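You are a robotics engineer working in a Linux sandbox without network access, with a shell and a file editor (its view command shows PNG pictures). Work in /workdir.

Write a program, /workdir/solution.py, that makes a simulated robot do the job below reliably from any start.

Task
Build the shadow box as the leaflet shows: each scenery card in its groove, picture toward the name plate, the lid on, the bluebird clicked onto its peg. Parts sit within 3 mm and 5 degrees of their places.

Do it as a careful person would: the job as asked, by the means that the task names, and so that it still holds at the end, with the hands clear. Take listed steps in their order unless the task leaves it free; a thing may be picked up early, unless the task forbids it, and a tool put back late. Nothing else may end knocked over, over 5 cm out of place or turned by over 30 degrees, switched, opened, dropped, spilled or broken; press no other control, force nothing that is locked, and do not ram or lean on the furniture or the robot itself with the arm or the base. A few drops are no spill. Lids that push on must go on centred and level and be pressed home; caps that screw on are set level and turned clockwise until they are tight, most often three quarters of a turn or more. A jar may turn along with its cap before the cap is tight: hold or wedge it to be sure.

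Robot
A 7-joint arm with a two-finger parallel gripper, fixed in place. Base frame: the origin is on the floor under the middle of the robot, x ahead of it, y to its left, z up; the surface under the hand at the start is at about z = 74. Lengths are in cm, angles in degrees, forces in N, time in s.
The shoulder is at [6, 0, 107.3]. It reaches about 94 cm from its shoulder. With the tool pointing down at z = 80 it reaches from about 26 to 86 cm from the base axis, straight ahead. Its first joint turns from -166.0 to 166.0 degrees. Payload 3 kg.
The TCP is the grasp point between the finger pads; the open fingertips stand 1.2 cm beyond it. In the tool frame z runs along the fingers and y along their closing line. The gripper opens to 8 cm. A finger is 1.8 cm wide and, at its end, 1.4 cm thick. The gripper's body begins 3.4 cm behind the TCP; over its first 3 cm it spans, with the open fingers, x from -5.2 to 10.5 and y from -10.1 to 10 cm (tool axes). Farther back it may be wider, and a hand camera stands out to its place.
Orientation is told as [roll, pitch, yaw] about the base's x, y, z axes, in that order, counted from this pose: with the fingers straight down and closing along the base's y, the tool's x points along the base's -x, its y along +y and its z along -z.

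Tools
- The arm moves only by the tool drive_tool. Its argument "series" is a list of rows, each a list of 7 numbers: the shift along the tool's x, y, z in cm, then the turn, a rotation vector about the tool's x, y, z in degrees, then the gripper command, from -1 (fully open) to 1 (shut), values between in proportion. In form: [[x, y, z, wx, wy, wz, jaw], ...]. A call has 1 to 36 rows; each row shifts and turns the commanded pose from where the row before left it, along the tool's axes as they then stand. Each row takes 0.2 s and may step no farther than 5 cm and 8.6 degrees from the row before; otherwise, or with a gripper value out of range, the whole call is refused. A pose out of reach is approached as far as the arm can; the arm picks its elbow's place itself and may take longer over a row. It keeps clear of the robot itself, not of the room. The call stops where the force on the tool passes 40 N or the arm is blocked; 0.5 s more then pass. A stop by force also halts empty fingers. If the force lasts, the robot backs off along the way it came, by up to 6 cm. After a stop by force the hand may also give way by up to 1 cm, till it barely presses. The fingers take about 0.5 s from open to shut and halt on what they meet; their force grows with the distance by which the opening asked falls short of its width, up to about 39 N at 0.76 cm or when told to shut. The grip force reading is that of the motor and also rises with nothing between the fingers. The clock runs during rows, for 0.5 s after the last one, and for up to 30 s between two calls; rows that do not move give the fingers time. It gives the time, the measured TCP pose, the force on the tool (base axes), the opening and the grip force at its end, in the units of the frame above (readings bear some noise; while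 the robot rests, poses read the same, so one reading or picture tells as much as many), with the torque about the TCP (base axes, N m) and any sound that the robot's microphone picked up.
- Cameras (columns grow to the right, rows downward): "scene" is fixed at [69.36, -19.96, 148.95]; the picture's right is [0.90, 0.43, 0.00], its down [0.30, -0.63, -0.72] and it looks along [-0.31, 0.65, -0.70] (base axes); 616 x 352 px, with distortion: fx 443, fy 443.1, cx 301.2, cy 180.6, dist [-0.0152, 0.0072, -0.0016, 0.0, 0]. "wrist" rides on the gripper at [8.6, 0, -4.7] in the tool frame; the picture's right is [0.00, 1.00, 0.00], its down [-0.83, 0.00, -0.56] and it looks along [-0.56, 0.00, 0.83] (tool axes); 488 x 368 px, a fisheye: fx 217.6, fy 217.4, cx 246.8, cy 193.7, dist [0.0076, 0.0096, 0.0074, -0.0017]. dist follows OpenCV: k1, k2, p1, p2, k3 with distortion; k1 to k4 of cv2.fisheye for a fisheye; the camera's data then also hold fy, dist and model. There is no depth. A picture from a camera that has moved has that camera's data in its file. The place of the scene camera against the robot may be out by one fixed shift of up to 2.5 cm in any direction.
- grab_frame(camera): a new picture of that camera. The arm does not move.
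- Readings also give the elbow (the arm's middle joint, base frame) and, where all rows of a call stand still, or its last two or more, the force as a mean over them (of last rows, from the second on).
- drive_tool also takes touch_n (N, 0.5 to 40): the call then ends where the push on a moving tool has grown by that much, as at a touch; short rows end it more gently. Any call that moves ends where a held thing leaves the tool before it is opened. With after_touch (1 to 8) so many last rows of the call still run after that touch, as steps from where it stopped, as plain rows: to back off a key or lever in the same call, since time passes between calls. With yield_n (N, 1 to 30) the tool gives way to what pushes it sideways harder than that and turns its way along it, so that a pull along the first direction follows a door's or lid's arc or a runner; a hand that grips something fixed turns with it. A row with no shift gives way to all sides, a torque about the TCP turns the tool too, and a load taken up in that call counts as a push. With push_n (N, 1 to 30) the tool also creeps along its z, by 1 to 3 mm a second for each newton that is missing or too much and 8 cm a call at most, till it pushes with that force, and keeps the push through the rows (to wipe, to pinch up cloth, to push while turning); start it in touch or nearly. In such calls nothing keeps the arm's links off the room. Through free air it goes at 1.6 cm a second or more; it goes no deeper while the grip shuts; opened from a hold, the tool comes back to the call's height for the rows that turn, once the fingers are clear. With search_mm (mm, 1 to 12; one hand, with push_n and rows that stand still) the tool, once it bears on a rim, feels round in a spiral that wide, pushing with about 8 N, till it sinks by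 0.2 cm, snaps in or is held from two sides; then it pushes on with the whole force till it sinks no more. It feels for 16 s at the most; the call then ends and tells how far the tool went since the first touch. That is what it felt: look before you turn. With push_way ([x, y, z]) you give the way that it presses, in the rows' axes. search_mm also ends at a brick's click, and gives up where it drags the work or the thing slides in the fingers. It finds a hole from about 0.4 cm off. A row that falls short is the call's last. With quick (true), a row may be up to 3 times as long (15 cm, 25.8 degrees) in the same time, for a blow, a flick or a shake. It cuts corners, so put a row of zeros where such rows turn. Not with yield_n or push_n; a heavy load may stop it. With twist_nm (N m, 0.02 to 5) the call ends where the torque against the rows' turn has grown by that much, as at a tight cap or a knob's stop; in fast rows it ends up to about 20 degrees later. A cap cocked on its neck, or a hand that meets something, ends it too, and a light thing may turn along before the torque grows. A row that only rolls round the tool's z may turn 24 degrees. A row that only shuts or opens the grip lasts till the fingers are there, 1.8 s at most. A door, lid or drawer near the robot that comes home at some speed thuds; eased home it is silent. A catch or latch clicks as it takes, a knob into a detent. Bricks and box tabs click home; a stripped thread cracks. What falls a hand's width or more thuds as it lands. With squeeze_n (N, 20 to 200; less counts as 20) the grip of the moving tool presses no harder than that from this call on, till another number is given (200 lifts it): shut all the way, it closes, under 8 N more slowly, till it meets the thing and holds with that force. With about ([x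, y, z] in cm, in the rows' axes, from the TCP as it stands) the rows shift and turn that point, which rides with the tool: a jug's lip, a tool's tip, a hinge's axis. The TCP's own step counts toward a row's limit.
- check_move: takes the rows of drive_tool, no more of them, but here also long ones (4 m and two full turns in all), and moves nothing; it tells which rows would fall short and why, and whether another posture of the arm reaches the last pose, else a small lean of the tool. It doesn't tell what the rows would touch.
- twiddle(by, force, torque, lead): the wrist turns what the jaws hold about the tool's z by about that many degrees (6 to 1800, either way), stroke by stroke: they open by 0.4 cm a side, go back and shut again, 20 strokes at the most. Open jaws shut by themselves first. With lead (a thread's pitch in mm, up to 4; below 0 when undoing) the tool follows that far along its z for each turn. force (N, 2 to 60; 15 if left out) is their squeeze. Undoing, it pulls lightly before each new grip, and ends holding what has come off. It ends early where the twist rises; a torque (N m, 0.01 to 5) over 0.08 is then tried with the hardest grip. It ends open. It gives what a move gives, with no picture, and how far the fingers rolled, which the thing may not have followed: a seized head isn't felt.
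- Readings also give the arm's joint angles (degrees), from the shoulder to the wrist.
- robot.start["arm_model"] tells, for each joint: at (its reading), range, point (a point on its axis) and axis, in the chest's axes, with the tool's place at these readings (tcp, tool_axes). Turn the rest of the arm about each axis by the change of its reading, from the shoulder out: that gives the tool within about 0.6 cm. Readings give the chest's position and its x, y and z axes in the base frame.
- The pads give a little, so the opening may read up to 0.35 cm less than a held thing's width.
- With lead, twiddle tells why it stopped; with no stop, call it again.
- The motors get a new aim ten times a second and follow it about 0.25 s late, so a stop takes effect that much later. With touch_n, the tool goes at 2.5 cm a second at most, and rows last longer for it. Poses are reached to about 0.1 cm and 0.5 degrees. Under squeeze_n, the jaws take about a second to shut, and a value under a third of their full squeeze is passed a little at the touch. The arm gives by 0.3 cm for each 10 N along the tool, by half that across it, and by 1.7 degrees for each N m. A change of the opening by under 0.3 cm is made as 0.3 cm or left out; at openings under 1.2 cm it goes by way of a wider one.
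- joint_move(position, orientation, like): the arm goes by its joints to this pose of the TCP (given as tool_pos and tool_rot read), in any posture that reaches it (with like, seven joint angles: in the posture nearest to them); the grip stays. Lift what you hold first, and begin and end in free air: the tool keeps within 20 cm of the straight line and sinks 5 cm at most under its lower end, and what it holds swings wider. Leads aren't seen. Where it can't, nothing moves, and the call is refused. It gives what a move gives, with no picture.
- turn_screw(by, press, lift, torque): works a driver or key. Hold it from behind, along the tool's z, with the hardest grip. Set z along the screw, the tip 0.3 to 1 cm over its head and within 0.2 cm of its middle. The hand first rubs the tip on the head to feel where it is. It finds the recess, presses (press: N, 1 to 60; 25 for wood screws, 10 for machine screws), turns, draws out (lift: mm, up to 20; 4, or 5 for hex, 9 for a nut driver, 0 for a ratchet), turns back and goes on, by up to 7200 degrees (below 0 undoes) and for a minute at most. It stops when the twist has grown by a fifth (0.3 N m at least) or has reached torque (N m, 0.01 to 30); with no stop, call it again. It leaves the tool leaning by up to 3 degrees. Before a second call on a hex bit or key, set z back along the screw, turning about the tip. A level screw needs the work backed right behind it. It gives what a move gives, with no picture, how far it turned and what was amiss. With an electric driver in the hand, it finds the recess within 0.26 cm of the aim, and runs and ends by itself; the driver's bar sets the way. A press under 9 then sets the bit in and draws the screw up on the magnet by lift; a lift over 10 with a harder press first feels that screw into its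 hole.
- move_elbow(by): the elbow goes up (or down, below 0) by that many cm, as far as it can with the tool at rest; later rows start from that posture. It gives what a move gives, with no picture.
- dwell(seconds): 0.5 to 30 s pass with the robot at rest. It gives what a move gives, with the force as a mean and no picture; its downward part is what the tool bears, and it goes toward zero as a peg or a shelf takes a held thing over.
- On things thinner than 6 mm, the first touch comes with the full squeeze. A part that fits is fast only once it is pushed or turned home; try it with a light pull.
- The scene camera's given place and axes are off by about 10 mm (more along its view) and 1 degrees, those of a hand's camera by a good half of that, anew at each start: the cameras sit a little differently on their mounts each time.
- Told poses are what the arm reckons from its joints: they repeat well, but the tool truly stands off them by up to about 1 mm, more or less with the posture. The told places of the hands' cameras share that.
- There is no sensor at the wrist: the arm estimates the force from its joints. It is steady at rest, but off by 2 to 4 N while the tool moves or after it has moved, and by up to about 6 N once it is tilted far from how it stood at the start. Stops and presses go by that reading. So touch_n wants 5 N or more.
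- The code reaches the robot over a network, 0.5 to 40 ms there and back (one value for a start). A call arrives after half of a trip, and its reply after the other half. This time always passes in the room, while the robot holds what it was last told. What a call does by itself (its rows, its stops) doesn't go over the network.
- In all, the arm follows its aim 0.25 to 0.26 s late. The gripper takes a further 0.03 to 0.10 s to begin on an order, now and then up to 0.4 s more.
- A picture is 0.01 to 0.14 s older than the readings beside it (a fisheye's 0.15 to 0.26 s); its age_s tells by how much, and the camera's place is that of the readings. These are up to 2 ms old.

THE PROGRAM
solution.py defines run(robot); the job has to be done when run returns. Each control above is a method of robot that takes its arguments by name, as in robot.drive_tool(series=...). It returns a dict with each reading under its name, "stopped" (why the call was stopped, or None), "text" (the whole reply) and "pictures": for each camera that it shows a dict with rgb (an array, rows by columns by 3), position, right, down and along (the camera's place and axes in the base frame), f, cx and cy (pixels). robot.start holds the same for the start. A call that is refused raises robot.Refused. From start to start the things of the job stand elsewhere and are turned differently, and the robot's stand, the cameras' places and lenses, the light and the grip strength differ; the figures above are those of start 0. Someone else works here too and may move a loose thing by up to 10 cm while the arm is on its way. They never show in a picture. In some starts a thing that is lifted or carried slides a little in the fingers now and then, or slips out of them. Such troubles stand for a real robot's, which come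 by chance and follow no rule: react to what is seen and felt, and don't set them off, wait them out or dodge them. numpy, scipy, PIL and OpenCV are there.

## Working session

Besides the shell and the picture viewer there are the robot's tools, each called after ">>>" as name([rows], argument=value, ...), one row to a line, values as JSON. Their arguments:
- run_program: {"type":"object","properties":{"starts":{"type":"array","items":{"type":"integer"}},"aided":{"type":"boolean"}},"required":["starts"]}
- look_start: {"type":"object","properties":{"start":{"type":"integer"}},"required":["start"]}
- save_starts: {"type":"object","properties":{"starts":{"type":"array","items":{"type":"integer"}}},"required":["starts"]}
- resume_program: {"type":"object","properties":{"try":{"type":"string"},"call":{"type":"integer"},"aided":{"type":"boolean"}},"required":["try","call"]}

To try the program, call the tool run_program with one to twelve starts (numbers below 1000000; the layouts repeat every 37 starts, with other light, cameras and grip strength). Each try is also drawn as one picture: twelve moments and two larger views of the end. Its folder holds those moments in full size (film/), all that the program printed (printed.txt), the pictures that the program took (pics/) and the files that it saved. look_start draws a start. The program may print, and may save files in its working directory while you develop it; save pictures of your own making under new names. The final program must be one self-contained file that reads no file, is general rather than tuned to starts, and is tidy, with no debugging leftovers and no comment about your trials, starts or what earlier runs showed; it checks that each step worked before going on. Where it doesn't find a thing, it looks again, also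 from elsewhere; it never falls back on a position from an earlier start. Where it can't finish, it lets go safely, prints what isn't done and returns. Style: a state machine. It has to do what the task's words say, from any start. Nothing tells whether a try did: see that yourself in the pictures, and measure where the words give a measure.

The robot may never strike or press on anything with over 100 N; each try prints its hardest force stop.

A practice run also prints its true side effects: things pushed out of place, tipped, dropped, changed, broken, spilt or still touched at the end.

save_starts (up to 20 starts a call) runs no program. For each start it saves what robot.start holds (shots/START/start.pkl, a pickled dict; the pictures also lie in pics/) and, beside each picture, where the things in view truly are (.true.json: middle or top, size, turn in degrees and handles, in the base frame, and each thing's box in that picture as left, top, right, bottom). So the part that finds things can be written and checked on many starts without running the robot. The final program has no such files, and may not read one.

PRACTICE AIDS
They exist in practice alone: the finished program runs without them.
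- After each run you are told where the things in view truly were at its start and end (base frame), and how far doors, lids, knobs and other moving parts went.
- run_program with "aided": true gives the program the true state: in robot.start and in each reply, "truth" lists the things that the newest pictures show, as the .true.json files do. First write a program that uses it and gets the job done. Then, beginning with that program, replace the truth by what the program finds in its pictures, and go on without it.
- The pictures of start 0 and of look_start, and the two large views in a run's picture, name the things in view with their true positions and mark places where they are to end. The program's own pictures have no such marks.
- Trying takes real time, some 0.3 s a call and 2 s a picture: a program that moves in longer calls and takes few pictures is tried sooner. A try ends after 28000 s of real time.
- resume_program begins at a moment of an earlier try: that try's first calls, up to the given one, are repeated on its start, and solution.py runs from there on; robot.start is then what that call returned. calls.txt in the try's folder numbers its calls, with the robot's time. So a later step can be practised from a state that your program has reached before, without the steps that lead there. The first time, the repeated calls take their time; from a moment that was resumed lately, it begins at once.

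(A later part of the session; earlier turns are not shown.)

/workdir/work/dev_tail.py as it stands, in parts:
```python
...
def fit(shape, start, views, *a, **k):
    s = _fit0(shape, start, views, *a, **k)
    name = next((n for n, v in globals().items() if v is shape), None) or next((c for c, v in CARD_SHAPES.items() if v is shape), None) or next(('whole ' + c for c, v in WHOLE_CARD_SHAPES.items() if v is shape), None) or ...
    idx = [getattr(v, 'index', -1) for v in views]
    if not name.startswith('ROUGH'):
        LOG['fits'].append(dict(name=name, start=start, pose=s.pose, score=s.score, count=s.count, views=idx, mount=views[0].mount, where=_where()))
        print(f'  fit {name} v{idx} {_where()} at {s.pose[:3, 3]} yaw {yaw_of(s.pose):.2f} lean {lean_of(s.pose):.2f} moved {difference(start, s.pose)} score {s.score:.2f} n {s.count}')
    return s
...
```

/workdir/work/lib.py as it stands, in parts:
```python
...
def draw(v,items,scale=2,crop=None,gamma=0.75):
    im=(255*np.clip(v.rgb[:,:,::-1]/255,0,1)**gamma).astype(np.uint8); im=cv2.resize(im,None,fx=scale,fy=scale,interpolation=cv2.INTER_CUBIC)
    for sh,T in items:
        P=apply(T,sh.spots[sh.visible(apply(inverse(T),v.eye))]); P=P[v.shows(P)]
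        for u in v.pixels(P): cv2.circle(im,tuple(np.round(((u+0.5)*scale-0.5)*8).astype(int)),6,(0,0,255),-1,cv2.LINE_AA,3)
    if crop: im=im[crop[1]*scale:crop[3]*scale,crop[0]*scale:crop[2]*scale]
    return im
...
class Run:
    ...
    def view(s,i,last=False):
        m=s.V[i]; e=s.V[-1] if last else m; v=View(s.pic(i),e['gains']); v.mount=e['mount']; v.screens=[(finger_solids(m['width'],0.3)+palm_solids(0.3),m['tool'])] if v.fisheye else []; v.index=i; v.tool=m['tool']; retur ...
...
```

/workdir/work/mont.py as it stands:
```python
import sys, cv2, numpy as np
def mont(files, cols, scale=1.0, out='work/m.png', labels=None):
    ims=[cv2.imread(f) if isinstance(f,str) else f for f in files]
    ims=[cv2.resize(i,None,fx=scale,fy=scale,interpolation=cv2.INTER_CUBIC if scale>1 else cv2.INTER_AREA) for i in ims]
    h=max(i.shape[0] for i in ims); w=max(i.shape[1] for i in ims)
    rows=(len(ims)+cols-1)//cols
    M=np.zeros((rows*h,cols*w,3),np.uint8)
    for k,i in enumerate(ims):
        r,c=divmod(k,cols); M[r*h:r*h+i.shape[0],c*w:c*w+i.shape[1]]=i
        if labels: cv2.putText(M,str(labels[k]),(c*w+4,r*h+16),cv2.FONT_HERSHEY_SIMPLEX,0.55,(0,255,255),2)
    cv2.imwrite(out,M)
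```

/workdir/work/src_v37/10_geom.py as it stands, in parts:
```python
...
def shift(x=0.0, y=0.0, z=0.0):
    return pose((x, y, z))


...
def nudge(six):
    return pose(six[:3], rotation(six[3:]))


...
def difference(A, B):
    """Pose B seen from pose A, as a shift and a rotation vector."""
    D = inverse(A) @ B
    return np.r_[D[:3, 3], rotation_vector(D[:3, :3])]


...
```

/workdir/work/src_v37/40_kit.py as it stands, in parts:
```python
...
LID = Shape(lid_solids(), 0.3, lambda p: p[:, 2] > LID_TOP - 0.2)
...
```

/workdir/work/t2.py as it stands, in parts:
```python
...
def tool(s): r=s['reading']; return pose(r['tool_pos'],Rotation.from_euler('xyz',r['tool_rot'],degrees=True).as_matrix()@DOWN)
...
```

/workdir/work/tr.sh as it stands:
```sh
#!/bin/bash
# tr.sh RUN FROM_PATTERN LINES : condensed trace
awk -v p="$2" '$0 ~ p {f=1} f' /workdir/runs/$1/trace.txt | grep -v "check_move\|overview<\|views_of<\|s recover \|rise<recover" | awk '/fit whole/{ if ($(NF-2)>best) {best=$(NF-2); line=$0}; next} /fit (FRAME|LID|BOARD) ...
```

>>> run_program(starts=[1005,1006,1007,1008,1009,1010,1011,1012,1013,1015,1016,1022])

```text
start 1005: the program ran to its end; ended at 442 s after 265 calls; force stops 1, the hardest at 40 N; side effects: none; picture: runs/044_start1005/film.png
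truly, at the start (base frame, cm): shadow box frame middle [59.3, -3.7, 80.7], turned -77.0 degrees; blue scenery card middle [75.3, 31.7, 79.9], turned -92.0 degrees; purple scenery card middle [60.9, 16.0, 79.9], turned -92.0 degrees; teal scenery card middle [61.3, 32.0, 79.9], turned -92.0 degrees; green scenery card middle [74.9, 15.7, 79.9], turned -92.0 degrees; brown scenery card middle [53.7, 16.2, 79.9], turned -91.0 degrees; yellow scenery card middle [68.3, 31.8, 79.9], turned -92.0 degrees; red scenery card middle [67.6, 15.8, 79.9], turned -92.0 degrees; shadow box lid middle [60.1, -24.5, 77.1], turned 93.0 degrees; wooden bluebird middle [53.6, -37.9, 75.9], turned 16.0 degrees
truly, at the end (base frame, cm): shadow box frame middle [59.5, -3.5, 80.7], turned -77.0 degrees; blue scenery card middle [67.4, -1.7, 81.5], turned -77.0 degrees; purple scenery card middle [65.1, -2.3, 81.5], turned -77.0 degrees; teal scenery card middle [62.7, -2.8, 81.5], turned -77.0 degrees; green scenery card middle [60.4, -3.3, 81.5], turned -77.0 degrees; brown scenery card middle [58.0, -3.9, 81.5], turned -77.0 degrees; yellow scenery card middle [55.8, -4.4, 81.5], turned -77.0 degrees; red scenery card middle [53.4, -4.9, 81.5], turned -77.0 degrees; shadow box lid middle [60.4, -3.3, 88.0], turned 104.0 degrees; wooden bluebird middle [60.4, -3.3, 91.1], turned -76.0 degrees; shadow box project board middle [63.9, -2.6, 75.2], turned -92.0 degrees
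The shadow box is built.
SETBACKS [('slot_card', 'brown', 'stopped in row 1: the force on the tool passed its limit at 40 N (the ')] heard [('feel<peg_bird', 'snap')]
cpu 25 s, calls 265, views 68

start 1006: the program ran to its end; ended at 414 s after 246 calls; force stops 0; side effects: none; picture: runs/044_start1006/film.png
truly, at the start (base frame, cm): shadow box frame middle [43.3, 42.0, 80.7], turned -45.0 degrees; blue scenery card middle [25.8, 73.4, 79.9], turned -45.0 degrees; purple scenery card middle [27.3, 52.1, 79.9], turned -45.0 degrees; teal scenery card middle [15.9, 63.4, 79.9], turned -45.0 degrees; green scenery card middle [37.1, 62.1, 79.9], turned -45.0 degrees; brown scenery card middle [22.2, 47.1, 79.9], turned -45.0 degrees; yellow scenery card middle [20.9, 68.4, 79.9], turned -45.0 degrees; red scenery card middle [32.1, 57.0, 79.9], turned -45.0 degrees; shadow box lid middle [56.0, 26.9, 77.1], turned -44.0 degrees; wooden bluebird middle [59.6, 10.5, 75.9], turned -138.0 degrees; shadow box project board middle [42.9, 41.6, 75.2], turned -45.0 degrees
truly, at the end (base frame, cm): shadow box frame middle [43.6, 42.5, 80.7], turned -47.0 degrees; blue scenery card middle [49.5, 48.1, 81.5], turned -47.0 degrees; purple scenery card middle [47.7, 46.4, 81.5], turned -47.0 degrees; teal scenery card middle [46.0, 44.8, 81.5], turned -47.0 degrees; green scenery card middle [44.2, 43.2, 81.5], turned -47.0 degrees; brown scenery card middle [42.5, 41.5, 81.5], turned -47.0 degrees; yellow scenery card middle [40.7, 39.9, 81.5], turned -47.0 degrees; red scenery card middle [39.0, 38.3, 81.5], turned -47.0 degrees; shadow box lid middle [44.3, 43.2, 88.0], turned -47.0 degrees; wooden bluebird middle [44.3, 43.2, 91.1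], turned -47.0 degrees; shadow box project board middle [42.9, 41.6, 75.2], turned -45.0 degrees; shadow box leaflet middle [70.5, 54.8, 87.3], turned -48.0 degrees
The shadow box is built.
SETBACKS [] heard [('feel<peg_bird', 'snap')]
cpu 21 s, calls 246, views 63

start 1007: the program ran to its end; ended at 601 s after 337 calls; force stops 0; side effects: none; picture: runs/044_start1007/film.png
truly, at the start (base frame, cm): shadow box frame middle [34.2, 50.7, 80.7], turned -47.0 degrees; blue scenery card middle [18.2, 82.8, 79.9], turned -47.0 degrees; purple scenery card middle [18.7, 61.5, 79.9], turned -47.0 degrees; teal scenery card middle [7.9, 73.3, 79.9], turned -47.0 degrees; green scenery card middle [29.0, 71.0, 79.9], turned -47.0 degrees; brown scenery card middle [13.4, 56.7, 79.9], turned -47.0 degrees; yellow scenery card middle [13.0, 78.1, 79.9], turned -47.0 degrees; red scenery card middle [23.7, 66.1, 79.9], turned -47.0 degrees; shadow box lid middle [46.1, 34.1, 77.1], turned -58.0 degrees; wooden bluebird middle [59.5, 21.0, 75.9], turned 143.0 degrees; shadow box project board middle [33.8, 50.3, 75.2], turned -47.0 degrees
truly, at the end (base frame, cm): shadow box frame middle [34.2, 50.6, 80.7], turned -47.0 degrees; blue scenery card middle [40.1, 56.2, 81.5], turned -47.0 degrees; purple scenery card middle [38.4, 54.5, 81.5], turned -47.0 degrees; teal scenery card middle [36.6, 52.9, 81.5], turned -47.0 degrees; green scenery card middle [34.8, 51.3, 81.5], turned -47.0 degrees; brown scenery card middle [33.1, 49.7, 81.5], turned -47.0 degrees; yellow scenery card middle [31.3, 48.0, 81.5], turned -47.0 degrees; red scenery card middle [29.6, 46.4, 81.5], turned -47.0 degrees; shadow box lid middle [34.9, 51.3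, 88.0], turned -47.0 degrees; wooden bluebird middle [34.9, 51.3, 91.1], turned -47.0 degrees; shadow box project board middle [33.8, 50.3, 75.2], turned -47.0 degrees; shadow box leaflet middle [57.9, 71.7, 87.3], turned -36.0 degrees
The shadow box is built.
SETBACKS [('slot_card', 'blue', 'stopped in row 8: the held thing left the tool; the commanded pose is '), ('seat_lid', 'lid', 'the lid does not sit in the fingers as it did'), ('seat_lid', 'lid', 'the lid does not sit in the fingers as it did'), ('recover', 'lid', 'stopped in row 23: the held thing left the tool; the commanded pose is')] heard [('slot_card', 'thud'), ('overview<recover', 'thud'), ('feel<peg_bird', 'snap')]
cpu 41 s, calls 337, views 82

start 1008: the program ran to its end; ended at 492 s after 285 calls; force stops 0; side effects: none; picture: runs/044_start1008/film.png
truly, at the start (base frame, cm): shadow box frame middle [28.1, 52.7, 80.7], turned -45.0 degrees; blue scenery card middle [10.9, 84.2, 79.9], turned -45.0 degrees; purple scenery card middle [12.2, 63.0, 79.9], turned -45.0 degrees; teal scenery card middle [0.9, 74.3, 79.9], turned -45.0 degrees; green scenery card middle [22.1, 72.8, 79.9], turned -45.0 degrees; brown scenery card middle [7.1, 57.9, 79.9], turned -45.0 degrees; yellow scenery card middle [5.9, 79.3, 79.9], turned -45.0 degrees; red scenery card middle [17.0, 67.8, 79.9], turned -45.0 degrees; shadow box lid middle [43.9, 38.8, 77.1], turned -45.0 degrees; wooden bluebird middle [28.2, 28.9, 75.6], turned -73.0 degrees; shadow box project board middle [27.7, 52.3, 75.2], turned -45.0 degrees
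truly, at the end (base frame, cm): shadow box frame middle [28.1, 52.7, 80.7], turned -45.0 degrees; blue scenery card middle [33.7, 58.5, 81.5], turned -45.0 degrees; purple scenery card middle [32.1, 56.7, 81.5], turned -45.0 degrees; teal scenery card middle [30.4, 55.1, 81.5], turned -45.0 degrees; green scenery card middle [28.6, 53.4, 81.5], turned -45.0 degrees; brown scenery card middle [27.0, 51.7, 81.5], turned -45.0 degrees; yellow scenery card middle [25.3, 50.0, 81.5], turned -45.0 degrees; red scenery card middle [23.6, 48.3, 81.5], turned -45.0 degrees; shadow box lid middle [28.6, 53.4, 88.0], turned -45.0 degrees; wooden bluebird middle [28.6, 53.4, 91.1], turned -46.0 degrees; shadow box project board middle [27.7, 52.3, 75.2], turned -45.0 degrees; shadow box leaflet middle [54.9, 67.7, 87.3], turned -50.0 degrees
The shadow box is built.
SETBACKS [] heard [('seek<peg_bird', 'snap')]
cpu 24 s, calls 285, views 67

start 1009: the program ran to its end; ended at 565 s after 298 calls; force stops 0; side effects: none; picture: runs/044_start1009/film.png
truly, at the start (base frame, cm): shadow box frame middle [48.7, 48.8, 80.7], turned 126.0 degrees; blue scenery card middle [34.4, 81.5, 79.9], turned -47.0 degrees; purple scenery card middle [35.1, 60.3, 79.9], turned -47.0 degrees; teal scenery card middle [24.1, 72.0, 79.9], turned -47.0 degrees; green scenery card middle [45.3, 69.8, 79.9], turned -47.0 degrees; brown scenery card middle [29.8, 55.4, 79.9], turned -47.0 degrees; yellow scenery card middle [29.3, 76.7, 79.9], turned -47.0 degrees; red scenery card middle [40.0, 64.9, 79.9], turned -47.0 degrees; shadow box lid middle [75.7, 33.2, 77.1], turned -127.0 degrees; wooden bluebird middle [54.8, 36.2, 75.9], turned 107.0 degrees
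truly, at the end (base frame, cm): shadow box frame middle [48.8, 48.7, 80.7], turned 126.0 degrees; blue scenery card middle [42.3, 44.1, 81.5], turned 126.0 degrees; purple scenery card middle [44.2, 45.4, 81.5], turned 126.0 degrees; teal scenery card middle [46.2, 46.8, 81.5], turned 126.0 degrees; green scenery card middle [48.1, 48.1, 81.5], turned 126.0 degrees; brown scenery card middle [50.1, 49.6, 81.5], turned 126.0 degrees; yellow scenery card middle [52.0, 51.0, 81.5], turned 126.0 degrees; red scenery card middle [53.9, 52.5, 81.5], turned 126.0 degrees; shadow box lid middle [48.0, 48.2, 88.0], turned 126.0 degrees; wooden bluebird middle [48.0, 48.2, 91.1], turned 127.0 degrees; shadow box project board middle [50.2, 49.1, 75.2], turned -47.0 degrees; shadow box leaflet middle [70.7, 74.1, 87.3], turned -54.0 degrees
The shadow box is built.
SETBACKS [('set_down_bird', 'bird', 'stopped in row 4: the held thing left the tool; the commanded pose is ')] heard [('feel<peg_bird', 'snap')]
cpu 26 s, calls 298, views 70

start 1010: the program ran to its end; ended at 462 s after 263 calls; force stops 0; side effects: none; picture: runs/044_start1010/film.png
truly, at the start (base frame, cm): shadow box frame middle [51.9, 48.8, 80.7], turned -45.0 degrees; blue scenery card middle [34.6, 80.3, 79.9], turned -45.0 degrees; purple scenery card middle [36.0, 59.1, 79.9], turned -45.0 degrees; teal scenery card middle [24.7, 70.4, 79.9], turned -45.0 degrees; green scenery card middle [45.9, 68.9, 79.9], turned -45.0 degrees; brown scenery card middle [30.9, 54.0, 79.9], turned -45.0 degrees; yellow scenery card middle [29.7, 75.4, 79.9], turned -45.0 degrees; red scenery card middle [40.8, 63.9, 79.9], turned -45.0 degrees; shadow box lid middle [67.5, 38.1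, 77.1], turned -52.0 degrees; wooden bluebird middle [64.0, 18.4, 75.9], turned 66.0 degrees; shadow box project board middle [51.5, 48.4, 75.2], turned -45.0 degrees
truly, at the end (base frame, cm): shadow box frame middle [52.2, 49.0, 80.7], turned -45.0 degrees; blue scenery card middle [58.0, 54.8, 81.5], turned -45.0 degrees; purple scenery card middle [56.2, 53.1, 81.5], turned -45.0 degrees; teal scenery card middle [54.5, 51.4, 81.5], turned -45.0 degrees; green scenery card middle [52.8, 49.7, 81.5], turned -45.0 degrees; brown scenery card middle [51.1, 48.0, 81.5], turned -45.0 degrees; yellow scenery card middle [49.4, 46.3, 81.5], turned -45.0 degrees; red scenery card middle [47.7, 44.7, 81.5], turned -45.0 degrees; shadow box lid middle [52.8, 49.6, 88.0], turned -45.0 degrees; wooden bluebird middle [52.8, 49.6, 91.1], turned -45.0 degrees; shadow box project board middle [51.5, 48.4, 75.2], turned -45.0 degrees; shadow box leaflet middle [79.2, 66.9, 87.3], turned -53.0 degrees
The shadow box is built.
SETBACKS [] heard [('feel<peg_bird', 'snap')]
cpu 22 s, calls 263, views 63

start 1011: the program ran to its end; ended at 634 s after 354 calls; force stops 0; side effects: none; picture: runs/044_start1011/film.png
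truly, at the start (base frame, cm): shadow box frame middle [53.7, 27.8, 80.7], turned 51.0 degrees; blue scenery card middle [31.1, 69.8, 79.9], turned -45.0 degrees; purple scenery card middle [32.5, 48.5, 79.9], turned -45.0 degrees; teal scenery card middle [21.2, 59.9, 79.9], turned -45.0 degrees; green scenery card middle [42.4, 58.5, 79.9], turned -45.0 degrees; brown scenery card middle [27.4, 43.5, 79.9], turned -45.0 degrees; yellow scenery card middle [26.1, 64.8, 79.9], turned -45.0 degrees; red scenery card middle [37.3, 53.4, 79.9], turned -45.0 degrees; shadow box lid middle [78.9, 9.2, 77.1], turned 169.0 degrees; wooden bluebird middle [53.6, 9.3, 75.5], turned -115.0 degrees; shadow box project board middle [48.0, 38.0, 75.2], turned -45.0 degrees
truly, at the end (base frame, cm): shadow box frame middle [53.5, 27.8, 80.7], turned 51.0 degrees; blue scenery card middle [47.3, 33.0, 81.5], turned 51.0 degrees; purple scenery card middle [49.1, 31.4, 81.5], turned 51.0 degrees; teal scenery card middle [50.9, 29.9, 81.5], turned 51.0 degrees; green scenery card middle [52.8, 28.4, 81.5], turned 51.0 degrees; brown scenery card middle [54.7, 26.9, 81.5], turned 51.0 degrees; yellow scenery card middle [56.6, 25.3, 81.5], turned 51.0 degrees; red scenery card middle [58.4, 23.8, 81.5], turned 51.0 degrees; shadow box lid middle [52.8, 28.4, 88.0], turned -129.0 degrees; wooden bluebird middle [52.8, 28.4, 91.1], turned 51.0 degrees; shadow box project board middle [48.0, 38.0, 75.2], turned -45.0 degrees; shadow box leaflet middle [63.4, 64.0, 87.3], turned -40.0 degrees
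The shadow box is built.
SETBACKS [('slot_card', 'purple', 'stopped in row 13: the held thing left the tool; the commanded pose is'), ('set_down_bird', 'bird', 'stopped in row 16: the held thing left the tool; the commanded pose is'), ('set_down_bird', 'bird', 'stopped in row 33: the held thing left the tool; the commanded pose is')] heard [('slot_card', 'thud'), ('set_down_bird', 'thud'), ('set_down_bird', 'thud'), ('feel<peg_bird', 'snap')]
cpu 38 s, calls 354, views 87

start 1012: the program ran to its end; ended at 607 s after 345 calls; force stops 0; side effects: none; picture: runs/044_start1012/film.png
truly, at the start (base frame, cm): shadow box frame middle [46.1, 56.0, 80.7], turned -56.0 degrees; blue scenery card middle [26.0, 84.4, 79.9], turned -45.0 degrees; purple scenery card middle [27.6, 63.2, 79.9], turned -45.0 degrees; teal scenery card middle [16.2, 74.4, 79.9], turned -45.0 degrees; green scenery card middle [37.4, 73.2, 79.9], turned -45.0 degrees; brown scenery card middle [22.5, 58.1, 79.9], turned -45.0 degrees; yellow scenery card middle [21.1, 79.4, 79.9], turned -45.0 degrees; red scenery card middle [32.3, 68.0, 79.9], turned -45.0 degrees; shadow box lid middle [54.6, 33.2, 77.1], turned -148.0 degrees; wooden bluebird middle [74.1, 29.1, 75.9], turned 50.0 degrees
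truly, at the end (base frame, cm): shadow box frame middle [46.0, 55.9, 80.7], turned -56.0 degrees; blue scenery card middle [52.7, 60.5, 81.5], turned -56.0 degrees; purple scenery card middle [50.8, 59.2, 81.5], turned -56.0 degrees; teal scenery card middle [48.7, 57.8, 81.5], turned -56.0 degrees; green scenery card middle [46.8, 56.5, 81.5], turned -56.0 degrees; brown scenery card middle [44.8, 55.2, 81.5], turned -56.0 degrees; yellow scenery card middle [42.7, 53.8, 81.5], turned -56.0 degrees; red scenery card middle [40.8, 52.4, 81.5], turned -56.0 degrees; shadow box lid middle [46.8, 56.4, 88.0], turned 124.0 degrees; wooden bluebird middle [46.8, 56.4, 91.1], turned -57.0 degrees; shadow box project board middle [43.2, 52.7, 75.2], turned -45.0 degrees; shadow box leaflet middle [62.7, 80.6, 87.3], turned -51.0 degrees
The shadow box is built.
SETBACKS [('pick_card', 'green', 'stopped in row 7: the held thing left the tool; the commanded pose is '), ('pinch_bird', 'bird', 'stopped in row 6: the held thing left the tool; the commanded pose is ')] heard [('feel<peg_bird', 'snap')]
cpu 37 s, calls 345, views 81

start 1013: the program ran to its end; ended at 436 s after 247 calls; force stops 0; side effects: none; picture: runs/044_start1013/film.png
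truly, at the start (base frame, cm): shadow box frame middle [59.2, -1.4, 80.7], turned -6.0 degrees; blue scenery card middle [73.3, 34.0, 79.9], turned -89.0 degrees; purple scenery card middle [59.5, 17.9, 79.9], turned -89.0 degrees; teal scenery card middle [59.3, 33.9, 79.9], turned -89.0 degrees; green scenery card middle [73.5, 18.0, 79.9], turned -89.0 degrees; brown scenery card middle [52.3, 17.8, 79.9], turned -89.0 degrees; yellow scenery card middle [66.3, 34.0, 79.9], turned -89.0 degrees; red scenery card middle [66.3, 18.0, 79.9], turned -89.0 degrees; shadow box lid middle [65.4, -21.5, 77.1], turned -89.0 degrees; wooden bluebird middle [61.1, -40.0, 75.9], turned -55.0 degrees
truly, at the end (base frame, cm): shadow box frame middle [59.1, -0.9, 80.7], turned -5.0 degrees; blue scenery card middle [59.8, 7.1, 81.5], turned -5.0 degrees; purple scenery card middle [59.7, 4.7, 81.5], turned -5.0 degrees; teal scenery card middle [59.4, 2.3, 81.5], turned -5.0 degrees; green scenery card middle [59.1, -0.1, 81.5], turned -5.0 degrees; brown scenery card middle [59.0, -2.5, 81.5], turned -5.0 degrees; yellow scenery card middle [58.7, -4.8, 81.5], turned -5.0 degrees; red scenery card middle [58.4, -7.2, 81.5], turned -5.0 degrees; shadow box lid middle [59.2, 0.0, 88.0], turned -5.0 degrees; wooden bluebird middle [59.2, 0.0, 91.1], turned -5.0 degrees; shadow box project board middle [63.2, -0.6, 75.2], turned -89.0 degrees
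The shadow box is built.
SETBACKS [] heard [('feel<peg_bird', 'snap')]
cpu 20 s, calls 247, views 63

start 1015: the program ran to its end; ended at 515 s after 302 calls; force stops 1, the hardest at 42 N; side effects: none; picture: runs/044_start1015/film.png
truly, at the start (base frame, cm): shadow box frame middle [29.5, 41.9, 80.7], turned -47.0 degrees; blue scenery card middle [15.0, 82.4, 79.9], turned -42.0 degrees; purple scenery card middle [17.3, 61.2, 79.9], turned -42.0 degrees; teal scenery card middle [5.5, 72.0, 79.9], turned -42.0 degrees; green scenery card middle [26.8, 71.6, 79.9], turned -42.0 degrees; brown scenery card middle [12.5, 55.9, 79.9], turned -42.0 degrees; yellow scenery card middle [10.3, 77.2, 79.9], turned -42.0 degrees; red scenery card middle [21.9, 66.2, 79.9], turned -42.0 degrees; shadow box lid middle [52.5, 38.8, 77.1], turned -47.0 degrees; wooden bluebird middle [40.6, 28.0, 75.9], turned 94.0 degrees; shadow box project board middle [33.4, 51.3, 75.2], turned -42.0 degrees
truly, at the end (base frame, cm): shadow box frame middle [29.5, 41.8, 80.7], turned -47.0 degrees; blue scenery card middle [35.5, 47.3, 81.5], turned -47.0 degrees; purple scenery card middle [33.7, 45.7, 81.5], turned -46.0 degrees; teal scenery card middle [31.9, 44.1, 81.5], turned -47.0 degrees; green scenery card middle [30.2, 42.4, 81.5], turned -47.0 degrees; brown scenery card middle [28.4, 40.7, 81.5], turned -47.0 degrees; yellow scenery card middle [26.6, 39.2, 81.5], turned -47.0 degrees; red scenery card middle [24.8, 37.5, 81.5], turned -47.0 degrees; shadow box lid middle [30.2, 42.5, 88.0], turned -47.0 degrees; wooden bluebird middle [30.2, 42.5, 91.1], turned -47.0 degrees; shadow box project board middle [33.4, 51.3, 75.2],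 turned -42.0 degrees
The shadow box is built.
SETBACKS [('pick_card', 'red', 'stopped in row 1: the force on the tool passed its limit at 42 N (the '), ('set_down_bird', 'bird', 'stopped in row 25: the held thing left the tool; the commanded pose is')] heard [('seek<peg_bird', 'snap')]
cpu 27 s, calls 302, views 75

start 1016: the program ran to its end; ended at 420 s after 248 calls; force stops 0; side effects: none; picture: runs/044_start1016/film.png
truly, at the start (base frame, cm): shadow box frame middle [31.0, 33.0, 80.7], turned -52.0 degrees; blue scenery card middle [19.6, 70.5, 79.9], turned -44.0 degrees; purple scenery card middle [21.6, 49.3, 79.9], turned -44.0 degrees; teal scenery card middle [10.0, 60.3, 79.9], turned -44.0 degrees; green scenery card middle [31.2, 59.4, 79.9], turned -44.0 degrees; brown scenery card middle [16.6, 44.1, 79.9], turned -44.0 degrees; yellow scenery card middle [14.8, 65.4, 79.9], turned -44.0 degrees; red scenery card middle [26.3, 54.2, 79.9], turned -44.0 degrees; shadow box lid middle [54.9, 16.0, 77.1], turned -67.0 degrees; wooden bluebird middle [35.3, 20.8, 75.8], turned 45.0 degrees
truly, at the end (base frame, cm): shadow box frame middle [31.1, 32.9, 80.7], turned -52.0 degrees; blue scenery card middle [37.5, 38.0, 81.5], turned -52.0 degrees; purple scenery card middle [35.5, 36.5, 81.5], turned -52.0 degrees; teal scenery card middle [33.6, 35.0, 81.5], turned -52.0 degrees; green scenery card middle [31.8, 33.5, 81.5], turned -52.0 degrees; brown scenery card middle [29.9, 32.0, 81.5], turned -52.0 degrees; yellow scenery card middle [28.0, 30.5, 81.5], turned -52.0 degrees; red scenery card middle [26.1, 29.1, 81.5], turned -52.0 degrees; shadow box lid middle [31.8, 33.6, 88.0], turned -52.0 degrees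; wooden bluebird middle [31.8, 33.6, 91.1], turned -52.0 degrees; shadow box project board middle [37.4, 39.1, 75.2], turned -44.0 degrees
The shadow box is built.
SETBACKS [] heard [('feel<peg_bird', 'snap')]
cpu 20 s, calls 248, views 63

start 1022: the program ran to its end; ended at 467 s after 264 calls; force stops 0; side effects: none; picture: runs/044_start1022/film.png
truly, at the start (base frame, cm): shadow box frame middle [58.1, 48.1, 80.7], turned -60.0 degrees; blue scenery card middle [37.5, 78.4, 79.9], turned -46.0 degrees; purple scenery card middle [38.4, 57.1, 79.9], turned -46.0 degrees; teal scenery card middle [27.4, 68.7, 79.9], turned -46.0 degrees; green scenery card middle [48.5, 66.8, 79.9], turned -46.0 degrees; brown scenery card middle [33.2, 52.2, 79.9], turned -46.0 degrees; yellow scenery card middle [32.4, 73.5, 79.9], turned -46.0 degrees; red scenery card middle [43.3, 61.8, 79.9], turned -46.0 degrees; shadow box lid middle [69.6, 32.3, 77.1], turned -46.0 degrees; wooden bluebird middle [59.9, 20.9, 75.9], turned 101.0 degrees; shadow box project board middle [53.7, 46.2, 75.2], turned -46.0 degrees
truly, at the end (base frame, cm): shadow box frame middle [58.1, 48.1, 80.7], turned -60.0 degrees; blue scenery card middle [65.0, 52.2, 81.5], turned -60.0 degrees; purple scenery card middle [63.0, 51.0, 81.5], turned -60.0 degrees; teal scenery card middle [60.9, 49.8, 81.5], turned -60.0 degrees; green scenery card middle [58.8, 48.6, 81.5], turned -61.0 degrees; brown scenery card middle [56.8, 47.4, 81.5], turned -60.0 degrees; yellow scenery card middle [54.7, 46.3, 81.5], turned -60.0 degrees; red scenery card middle [52.6, 45.1, 81.5], turned -60.0 degrees; shadow box lid middle [58.9, 48.6, 88.0], turned -60.0 degrees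; wooden bluebird middle [58.9, 48.6, 91.1], turned -60.0 degrees; shadow box project board middle [53.7, 46.2, 75.2], turned -46.0 degrees; shadow box leaflet middle [75.5, 69.8, 87.3], turned -33.0 degrees
The shadow box is built.
SETBACKS [] heard [('feel<peg_bird', 'snap')]
cpu 22 s, calls 264, views 63
```

```bash
cd /workdir
grep -B7 -A3 "SETBACK slot_card brown" runs/044_start1005/trace.txt | cut -c1-210; echo; grep -B4 "SETBACK pick_card red" runs/044_start1015/trace.txt | cut -c1-210; echo; work/tr.sh 044_start1007 "pick_lid" 3 | cut -c1-150; grep -n "fit LID.*refit\|SETBACK seat_lid\|take<pick_lid\|shut_on<take.*w[24]\." runs/044_start1007/trace.txt | cut -c1-200 | head -30
```

```text
   HELD [-0.58 -0.02  0.75 -0.1   0.02  0.04] 0.78
#124 201s slot_card 4r  p[57.78, -3.49, 97.55] r[-0.4, 7.9, 103.2] F[-1.5, 2.3, 1.8] w0.21 q7 -98.4  
  fit FRAME v[34] fit_frame<track_frame<slot_card at [60.11 -3.41 74.81] yaw -76.66 lean 0.02 moved [ 0.01  0.   -0.   -0.   -0.01  0.01] score 0.75 n 974
#126 204s feel<slot_card 11r {'touch_n': 10} p[57.68, -3.61, 95.09] r[-0.4, 7.9, 103.2] F[-1.5, -0.7, 1.7] w0.21 q7 -99.1  
#127 206s feel<slot_card 9r {'touch_n': 10} p[57.89, -4.33, 93.74] r[0.2, 0.0, 103.5] F[-1.3, -0.6, -1.1] w0.21 q7 -111.7  
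#128 210s feel<slot_card 19r {'touch_n': 10} p[57.94, -4.53, 85.02] r[0.2, 0.0, 103.5] F[-1.5, 1.4, 5.9] w0.21 q7 -119.8  
#129 211s grip<let_go<slot_card 5r {'squeeze_n': 200} p[57.88, -4.54, 85.13] r[-0.1, 0.1, 103.4] F[-0.6, 0.6, 2.3] w1.05 q7 -119.8 stopped in row 1: the force on the tool passed its limit at 40 N (the readings 
!! SETBACK slot_card brown stopped in row 1: the force on the tool passed its limit at 40 N (the readings are from after the stop); the commanded pose is now the measured one
brown: stopped in row 1: the force on the tool passed its limit at 40 N (the readings are from after the stop); the commanded pose is now the measured one
== [15] recover brown @129
#130 213s rise<recover 6r  p[57.94, -4.53, 89.06] r[0.3, -0.2, 103.4] F[0.8, -0.1, -0.8] w1.23 q7 -116.2  

#168 280s take<pick_card 6r  p[22.09, 66.4, 87.21] r[-0.2, -0.1, 136.9] F[1.1, -0.8, 0.5] w2.38 q7 -59.5  
#169 282s feel<take<pick_card 6r {'touch_n': 8.0} p[22.09, 66.52, 84.29] r[-0.2, -0.1, 136.9] F[0.4, -0.5, 0.6] w2.38 q7 -59.2  
#170 284s grip<take<pick_card 7r {'squeeze_n': 20} p[22.09, 66.51, 84.28] r[-0.2, -0.1, 136.9] F[0.3, -0.6, 0.4] w0.7 q7 -59.2  
#171 285s grip<shut_on<take 7r {'squeeze_n': 20} p[22.13, 66.52, 84.25] r[-0.2, -0.2, 137.0] F[0.3, -0.9, -0.4] w0.23 q7 -59.5 stopped in row 1: the force on the tool passed its limit at 42 N (the readings are 
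!! SETBACK pick_card red stopped in row 1: the force on the tool passed its limit at 42 N (the readings are from after the stop); the commanded pose is now the measured one

== [30] pick_lid lid @232
#233 408s pick_lid 25r  p[46.08, 34.12, 90.56] r[-0.4, 0.4, 31.6] F[0.2, -1.8, -0.1] w7.98 q7 5.6  
  fit LID v[55] track_lid<pick_lid at [46.12 34.15 74.91] yaw 121.54 lean 0.09 moved [-0.01  0.01  0.02 -0.17 -0.12 -0.15] score 0.95 n 551
389:#237 411s take<pick_lid 4r  p[46.13, 34.08, 80.65] r[-0.1, -0.1, 31.7] F[-0.5, -1.0, 1.4] w4.58 q7 0.9  
390:#238 413s feel<take<pick_lid 7r {'touch_n': 8.0} p[46.08, 34.25, 77.66] r[-0.1, -0.1, 31.7] F[-1.4, -2.2, 1.0] w4.58 q7 0.0  
391:#239 415s grip<take<pick_lid 7r {'squeeze_n': 20} p[46.08, 34.24, 77.67] r[-0.1, -0.1, 31.7] F[-1.5, -2.2, 1.0] w2.8 q7 -0.1  
392:#240 417s grip<shut_on<take 7r {'squeeze_n': 20} p[46.09, 34.23, 77.67] r[-0.1, -0.1, 31.6] F[-2.0, -2.0, 1.9] w2.2 q7 -0.1  
393:#241 419s grip<shut_on<take 5r {'squeeze_n': 200} p[46.08, 34.23, 77.68] r[-0.1, -0.1, 31.6] F[-1.5, -1.8, 1.0] w2.2 q7 -0.1  
397:  fit LID v[57] refit_load<refit<seat_lid at [34.81 51.45 93.46] yaw 131.75 lean 3.93 moved [ 0.16  0.04 -0.36  3.84  0.64 -0.79] score 0.34 n 322
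398:  fit LID v[57] refit_load<refit<seat_lid at [34.9  51.51 93.28] yaw 132.44 lean 2.09 moved [ 0.15 -0.07  0.06 -0.    1.99 -0.07] score 0.44 n 345
399:  fit LID v[57] refit_load<refit<seat_lid at [35.08 51.68 93.11] yaw 132.46 lean 3.95 moved [ 0.14 -0.32  0.49 -3.94  0.33 -0.04] score 0.38 n 358
400:!! SETBACK seat_lid lid the lid does not sit in the fingers as it did
417:  fit LID v[61] refit_load<refit<seat_lid at [34.68 51.4  93.48] yaw 132.13 lean 5.60 moved [ 0.2   0.08 -0.3   5.29  0.03 -0.54] score 0.33 n 313
418:  fit LID v[61] refit_load<refit<seat_lid at [34.82 51.46 93.2 ] yaw 132.70 lean 1.84 moved [ 0.15 -0.06  0.03  0.03  1.93  0.02] score 0.47 n 345
419:  fit LID v[61] refit_load<refit<seat_lid at [35.   51.61 93.08] yaw 132.73 lean 4.69 moved [ 0.13 -0.29  0.51 -5.    0.37  0.08] score 0.36 n 359
420:!! SETBACK seat_lid lid the lid does not sit in the fingers as it did
457:#273 486s take<pick_lid 4r  p[21.02, 70.64, 82.19] r[0.0, -0.2, -159.8] F[0.7, -1.9, 1.3] w4.58 q7 -117.7  
458:#274 487s feel<take<pick_lid 6r {'touch_n': 8.0} p[21.03, 70.72, 79.29] r[0.0, -0.2, -159.8] F[-0.3, -1.6, 1.6] w4.58 q7 -117.4  
459:#275 490s grip<take<pick_lid 7r {'squeeze_n': 20} p[21.03, 70.72, 79.3] r[0.0, -0.2, -159.8] F[-0.3, -1.7, 1.6] w2.8 q7 -117.4  
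460:#276 492s grip<shut_on<take 7r {'squeeze_n': 20} p[21.04, 70.71, 79.3] r[0.0, -0.1, -159.9] F[-0.6, -1.5, 2.4] w2.2 q7 -117.4  
461:#277 494s grip<shut_on<take 5r {'squeeze_n': 200} p[21.03, 70.71, 79.3] r[-0.1, -0.1, -159.9] F[-0.2, -1.5, 1.5] w2.2 q7 -117.4  
465:  fit LID v[67] refit_load<refit<seat_lid at [34.99 51.38 93.71] yaw -47.19 lean 0.27 moved [ 0.02  0.04  0.01 -0.02 -0.01 -0.04] score 0.67 n 332
466:  fit LID v[67] refit_load<refit<seat_lid at [34.99 51.39 93.71] yaw -47.19 lean 0.27 moved [ 0.02  0.04  0.61 -0.02 -0.01 -0.03] score 0.68 n 332
467:  fit LID v[67] refit_load<refit<seat_lid at [34.88 51.15 92.49] yaw -46.90 lean 5.02 moved [ 0.12 -0.2  -0.01 -5.09 -1.44  0.19] score 0.32 n 369
470:  fit LID v[69] refit_load<refit<seat_lid at [34.99 51.19 88.36] yaw -47.12 lean 0.11 moved [-0.    0.    0.01 -0.02 -0.06  0.01] score 0.74 n 332
471:  fit LID v[69] refit_load<refit<seat_lid at [34.99 51.19 88.36] yaw -47.12 lean 0.12 moved [-0.    0.    0.61 -0.02 -0.07  0.01] score 0.75 n 332
472:  fit LID v[69] refit_load<refit<seat_lid at [34.94 51.12 86.93] yaw -47.58 lean 0.82 moved [ 0.01 -0.08 -0.23  0.08  0.79 -0.45] score 0.33 n 385
494:#301 534s grip<shut_on<take 7r {'squeeze_n': 20} p[60.14, 21.94, 76.6] r[-0.4, 44.1, 53.2] F[-3.1, -4.5, -1.0] w4.72 q7 -33.0  
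495:#302 536s grip<shut_on<take 5r {'squeeze_n': 200} p[60.14, 21.94, 76.6] r[-0.4, 44.1, 53.2] F[-3.1, -4.5, -0.9] w4.69 q7 -33.0  
```

```bash
cd /workdir/work; cat > t75.py <<'E'
from lib import *
r=Run('044_start1007'); v=r.view(57); T0=v.tool@r.V[57]['held']
res=[]
rng=np.random.default_rng(0)
for k in range(60):
    st=T0@shift(z=2.65)@nudge(np.r_[rng.normal(0,[0.1,0.5,0.3])-(0,0,0.5),rng.normal(0,[5,1,1])])@shift(z=-2.65)
    s=fit(LID,st,[v],(0.5,0.5,0.5,5,5,5),(10,7,5,3,2,2)); res.append(s)
res.sort(key=lambda s:-s.score)
for s in res[:5]: print(round(s.score,2),s.count,difference(T0,s.pose))
cv2.imwrite('a.png',np.hstack([draw(v,[(LID,T0)]),draw(v,[(LID,res[0].pose)])]))
E
python3 t75.py
```

```text
0.57 324 [ 0.16  0.97 -0.54  0.03  1.99  0.17]
0.56 356 [ 0.27 -0.25 -1.45  1.05 -6.17 -1.19]
0.56 324 [ 0.16  0.97 -0.54  0.03  1.99  0.17]
0.55 315 [-0.2   0.97 -0.56  0.06 -1.73 -0.27]
0.54 317 [-0.2   0.97 -0.56  0.04 -1.78 -0.27]
```

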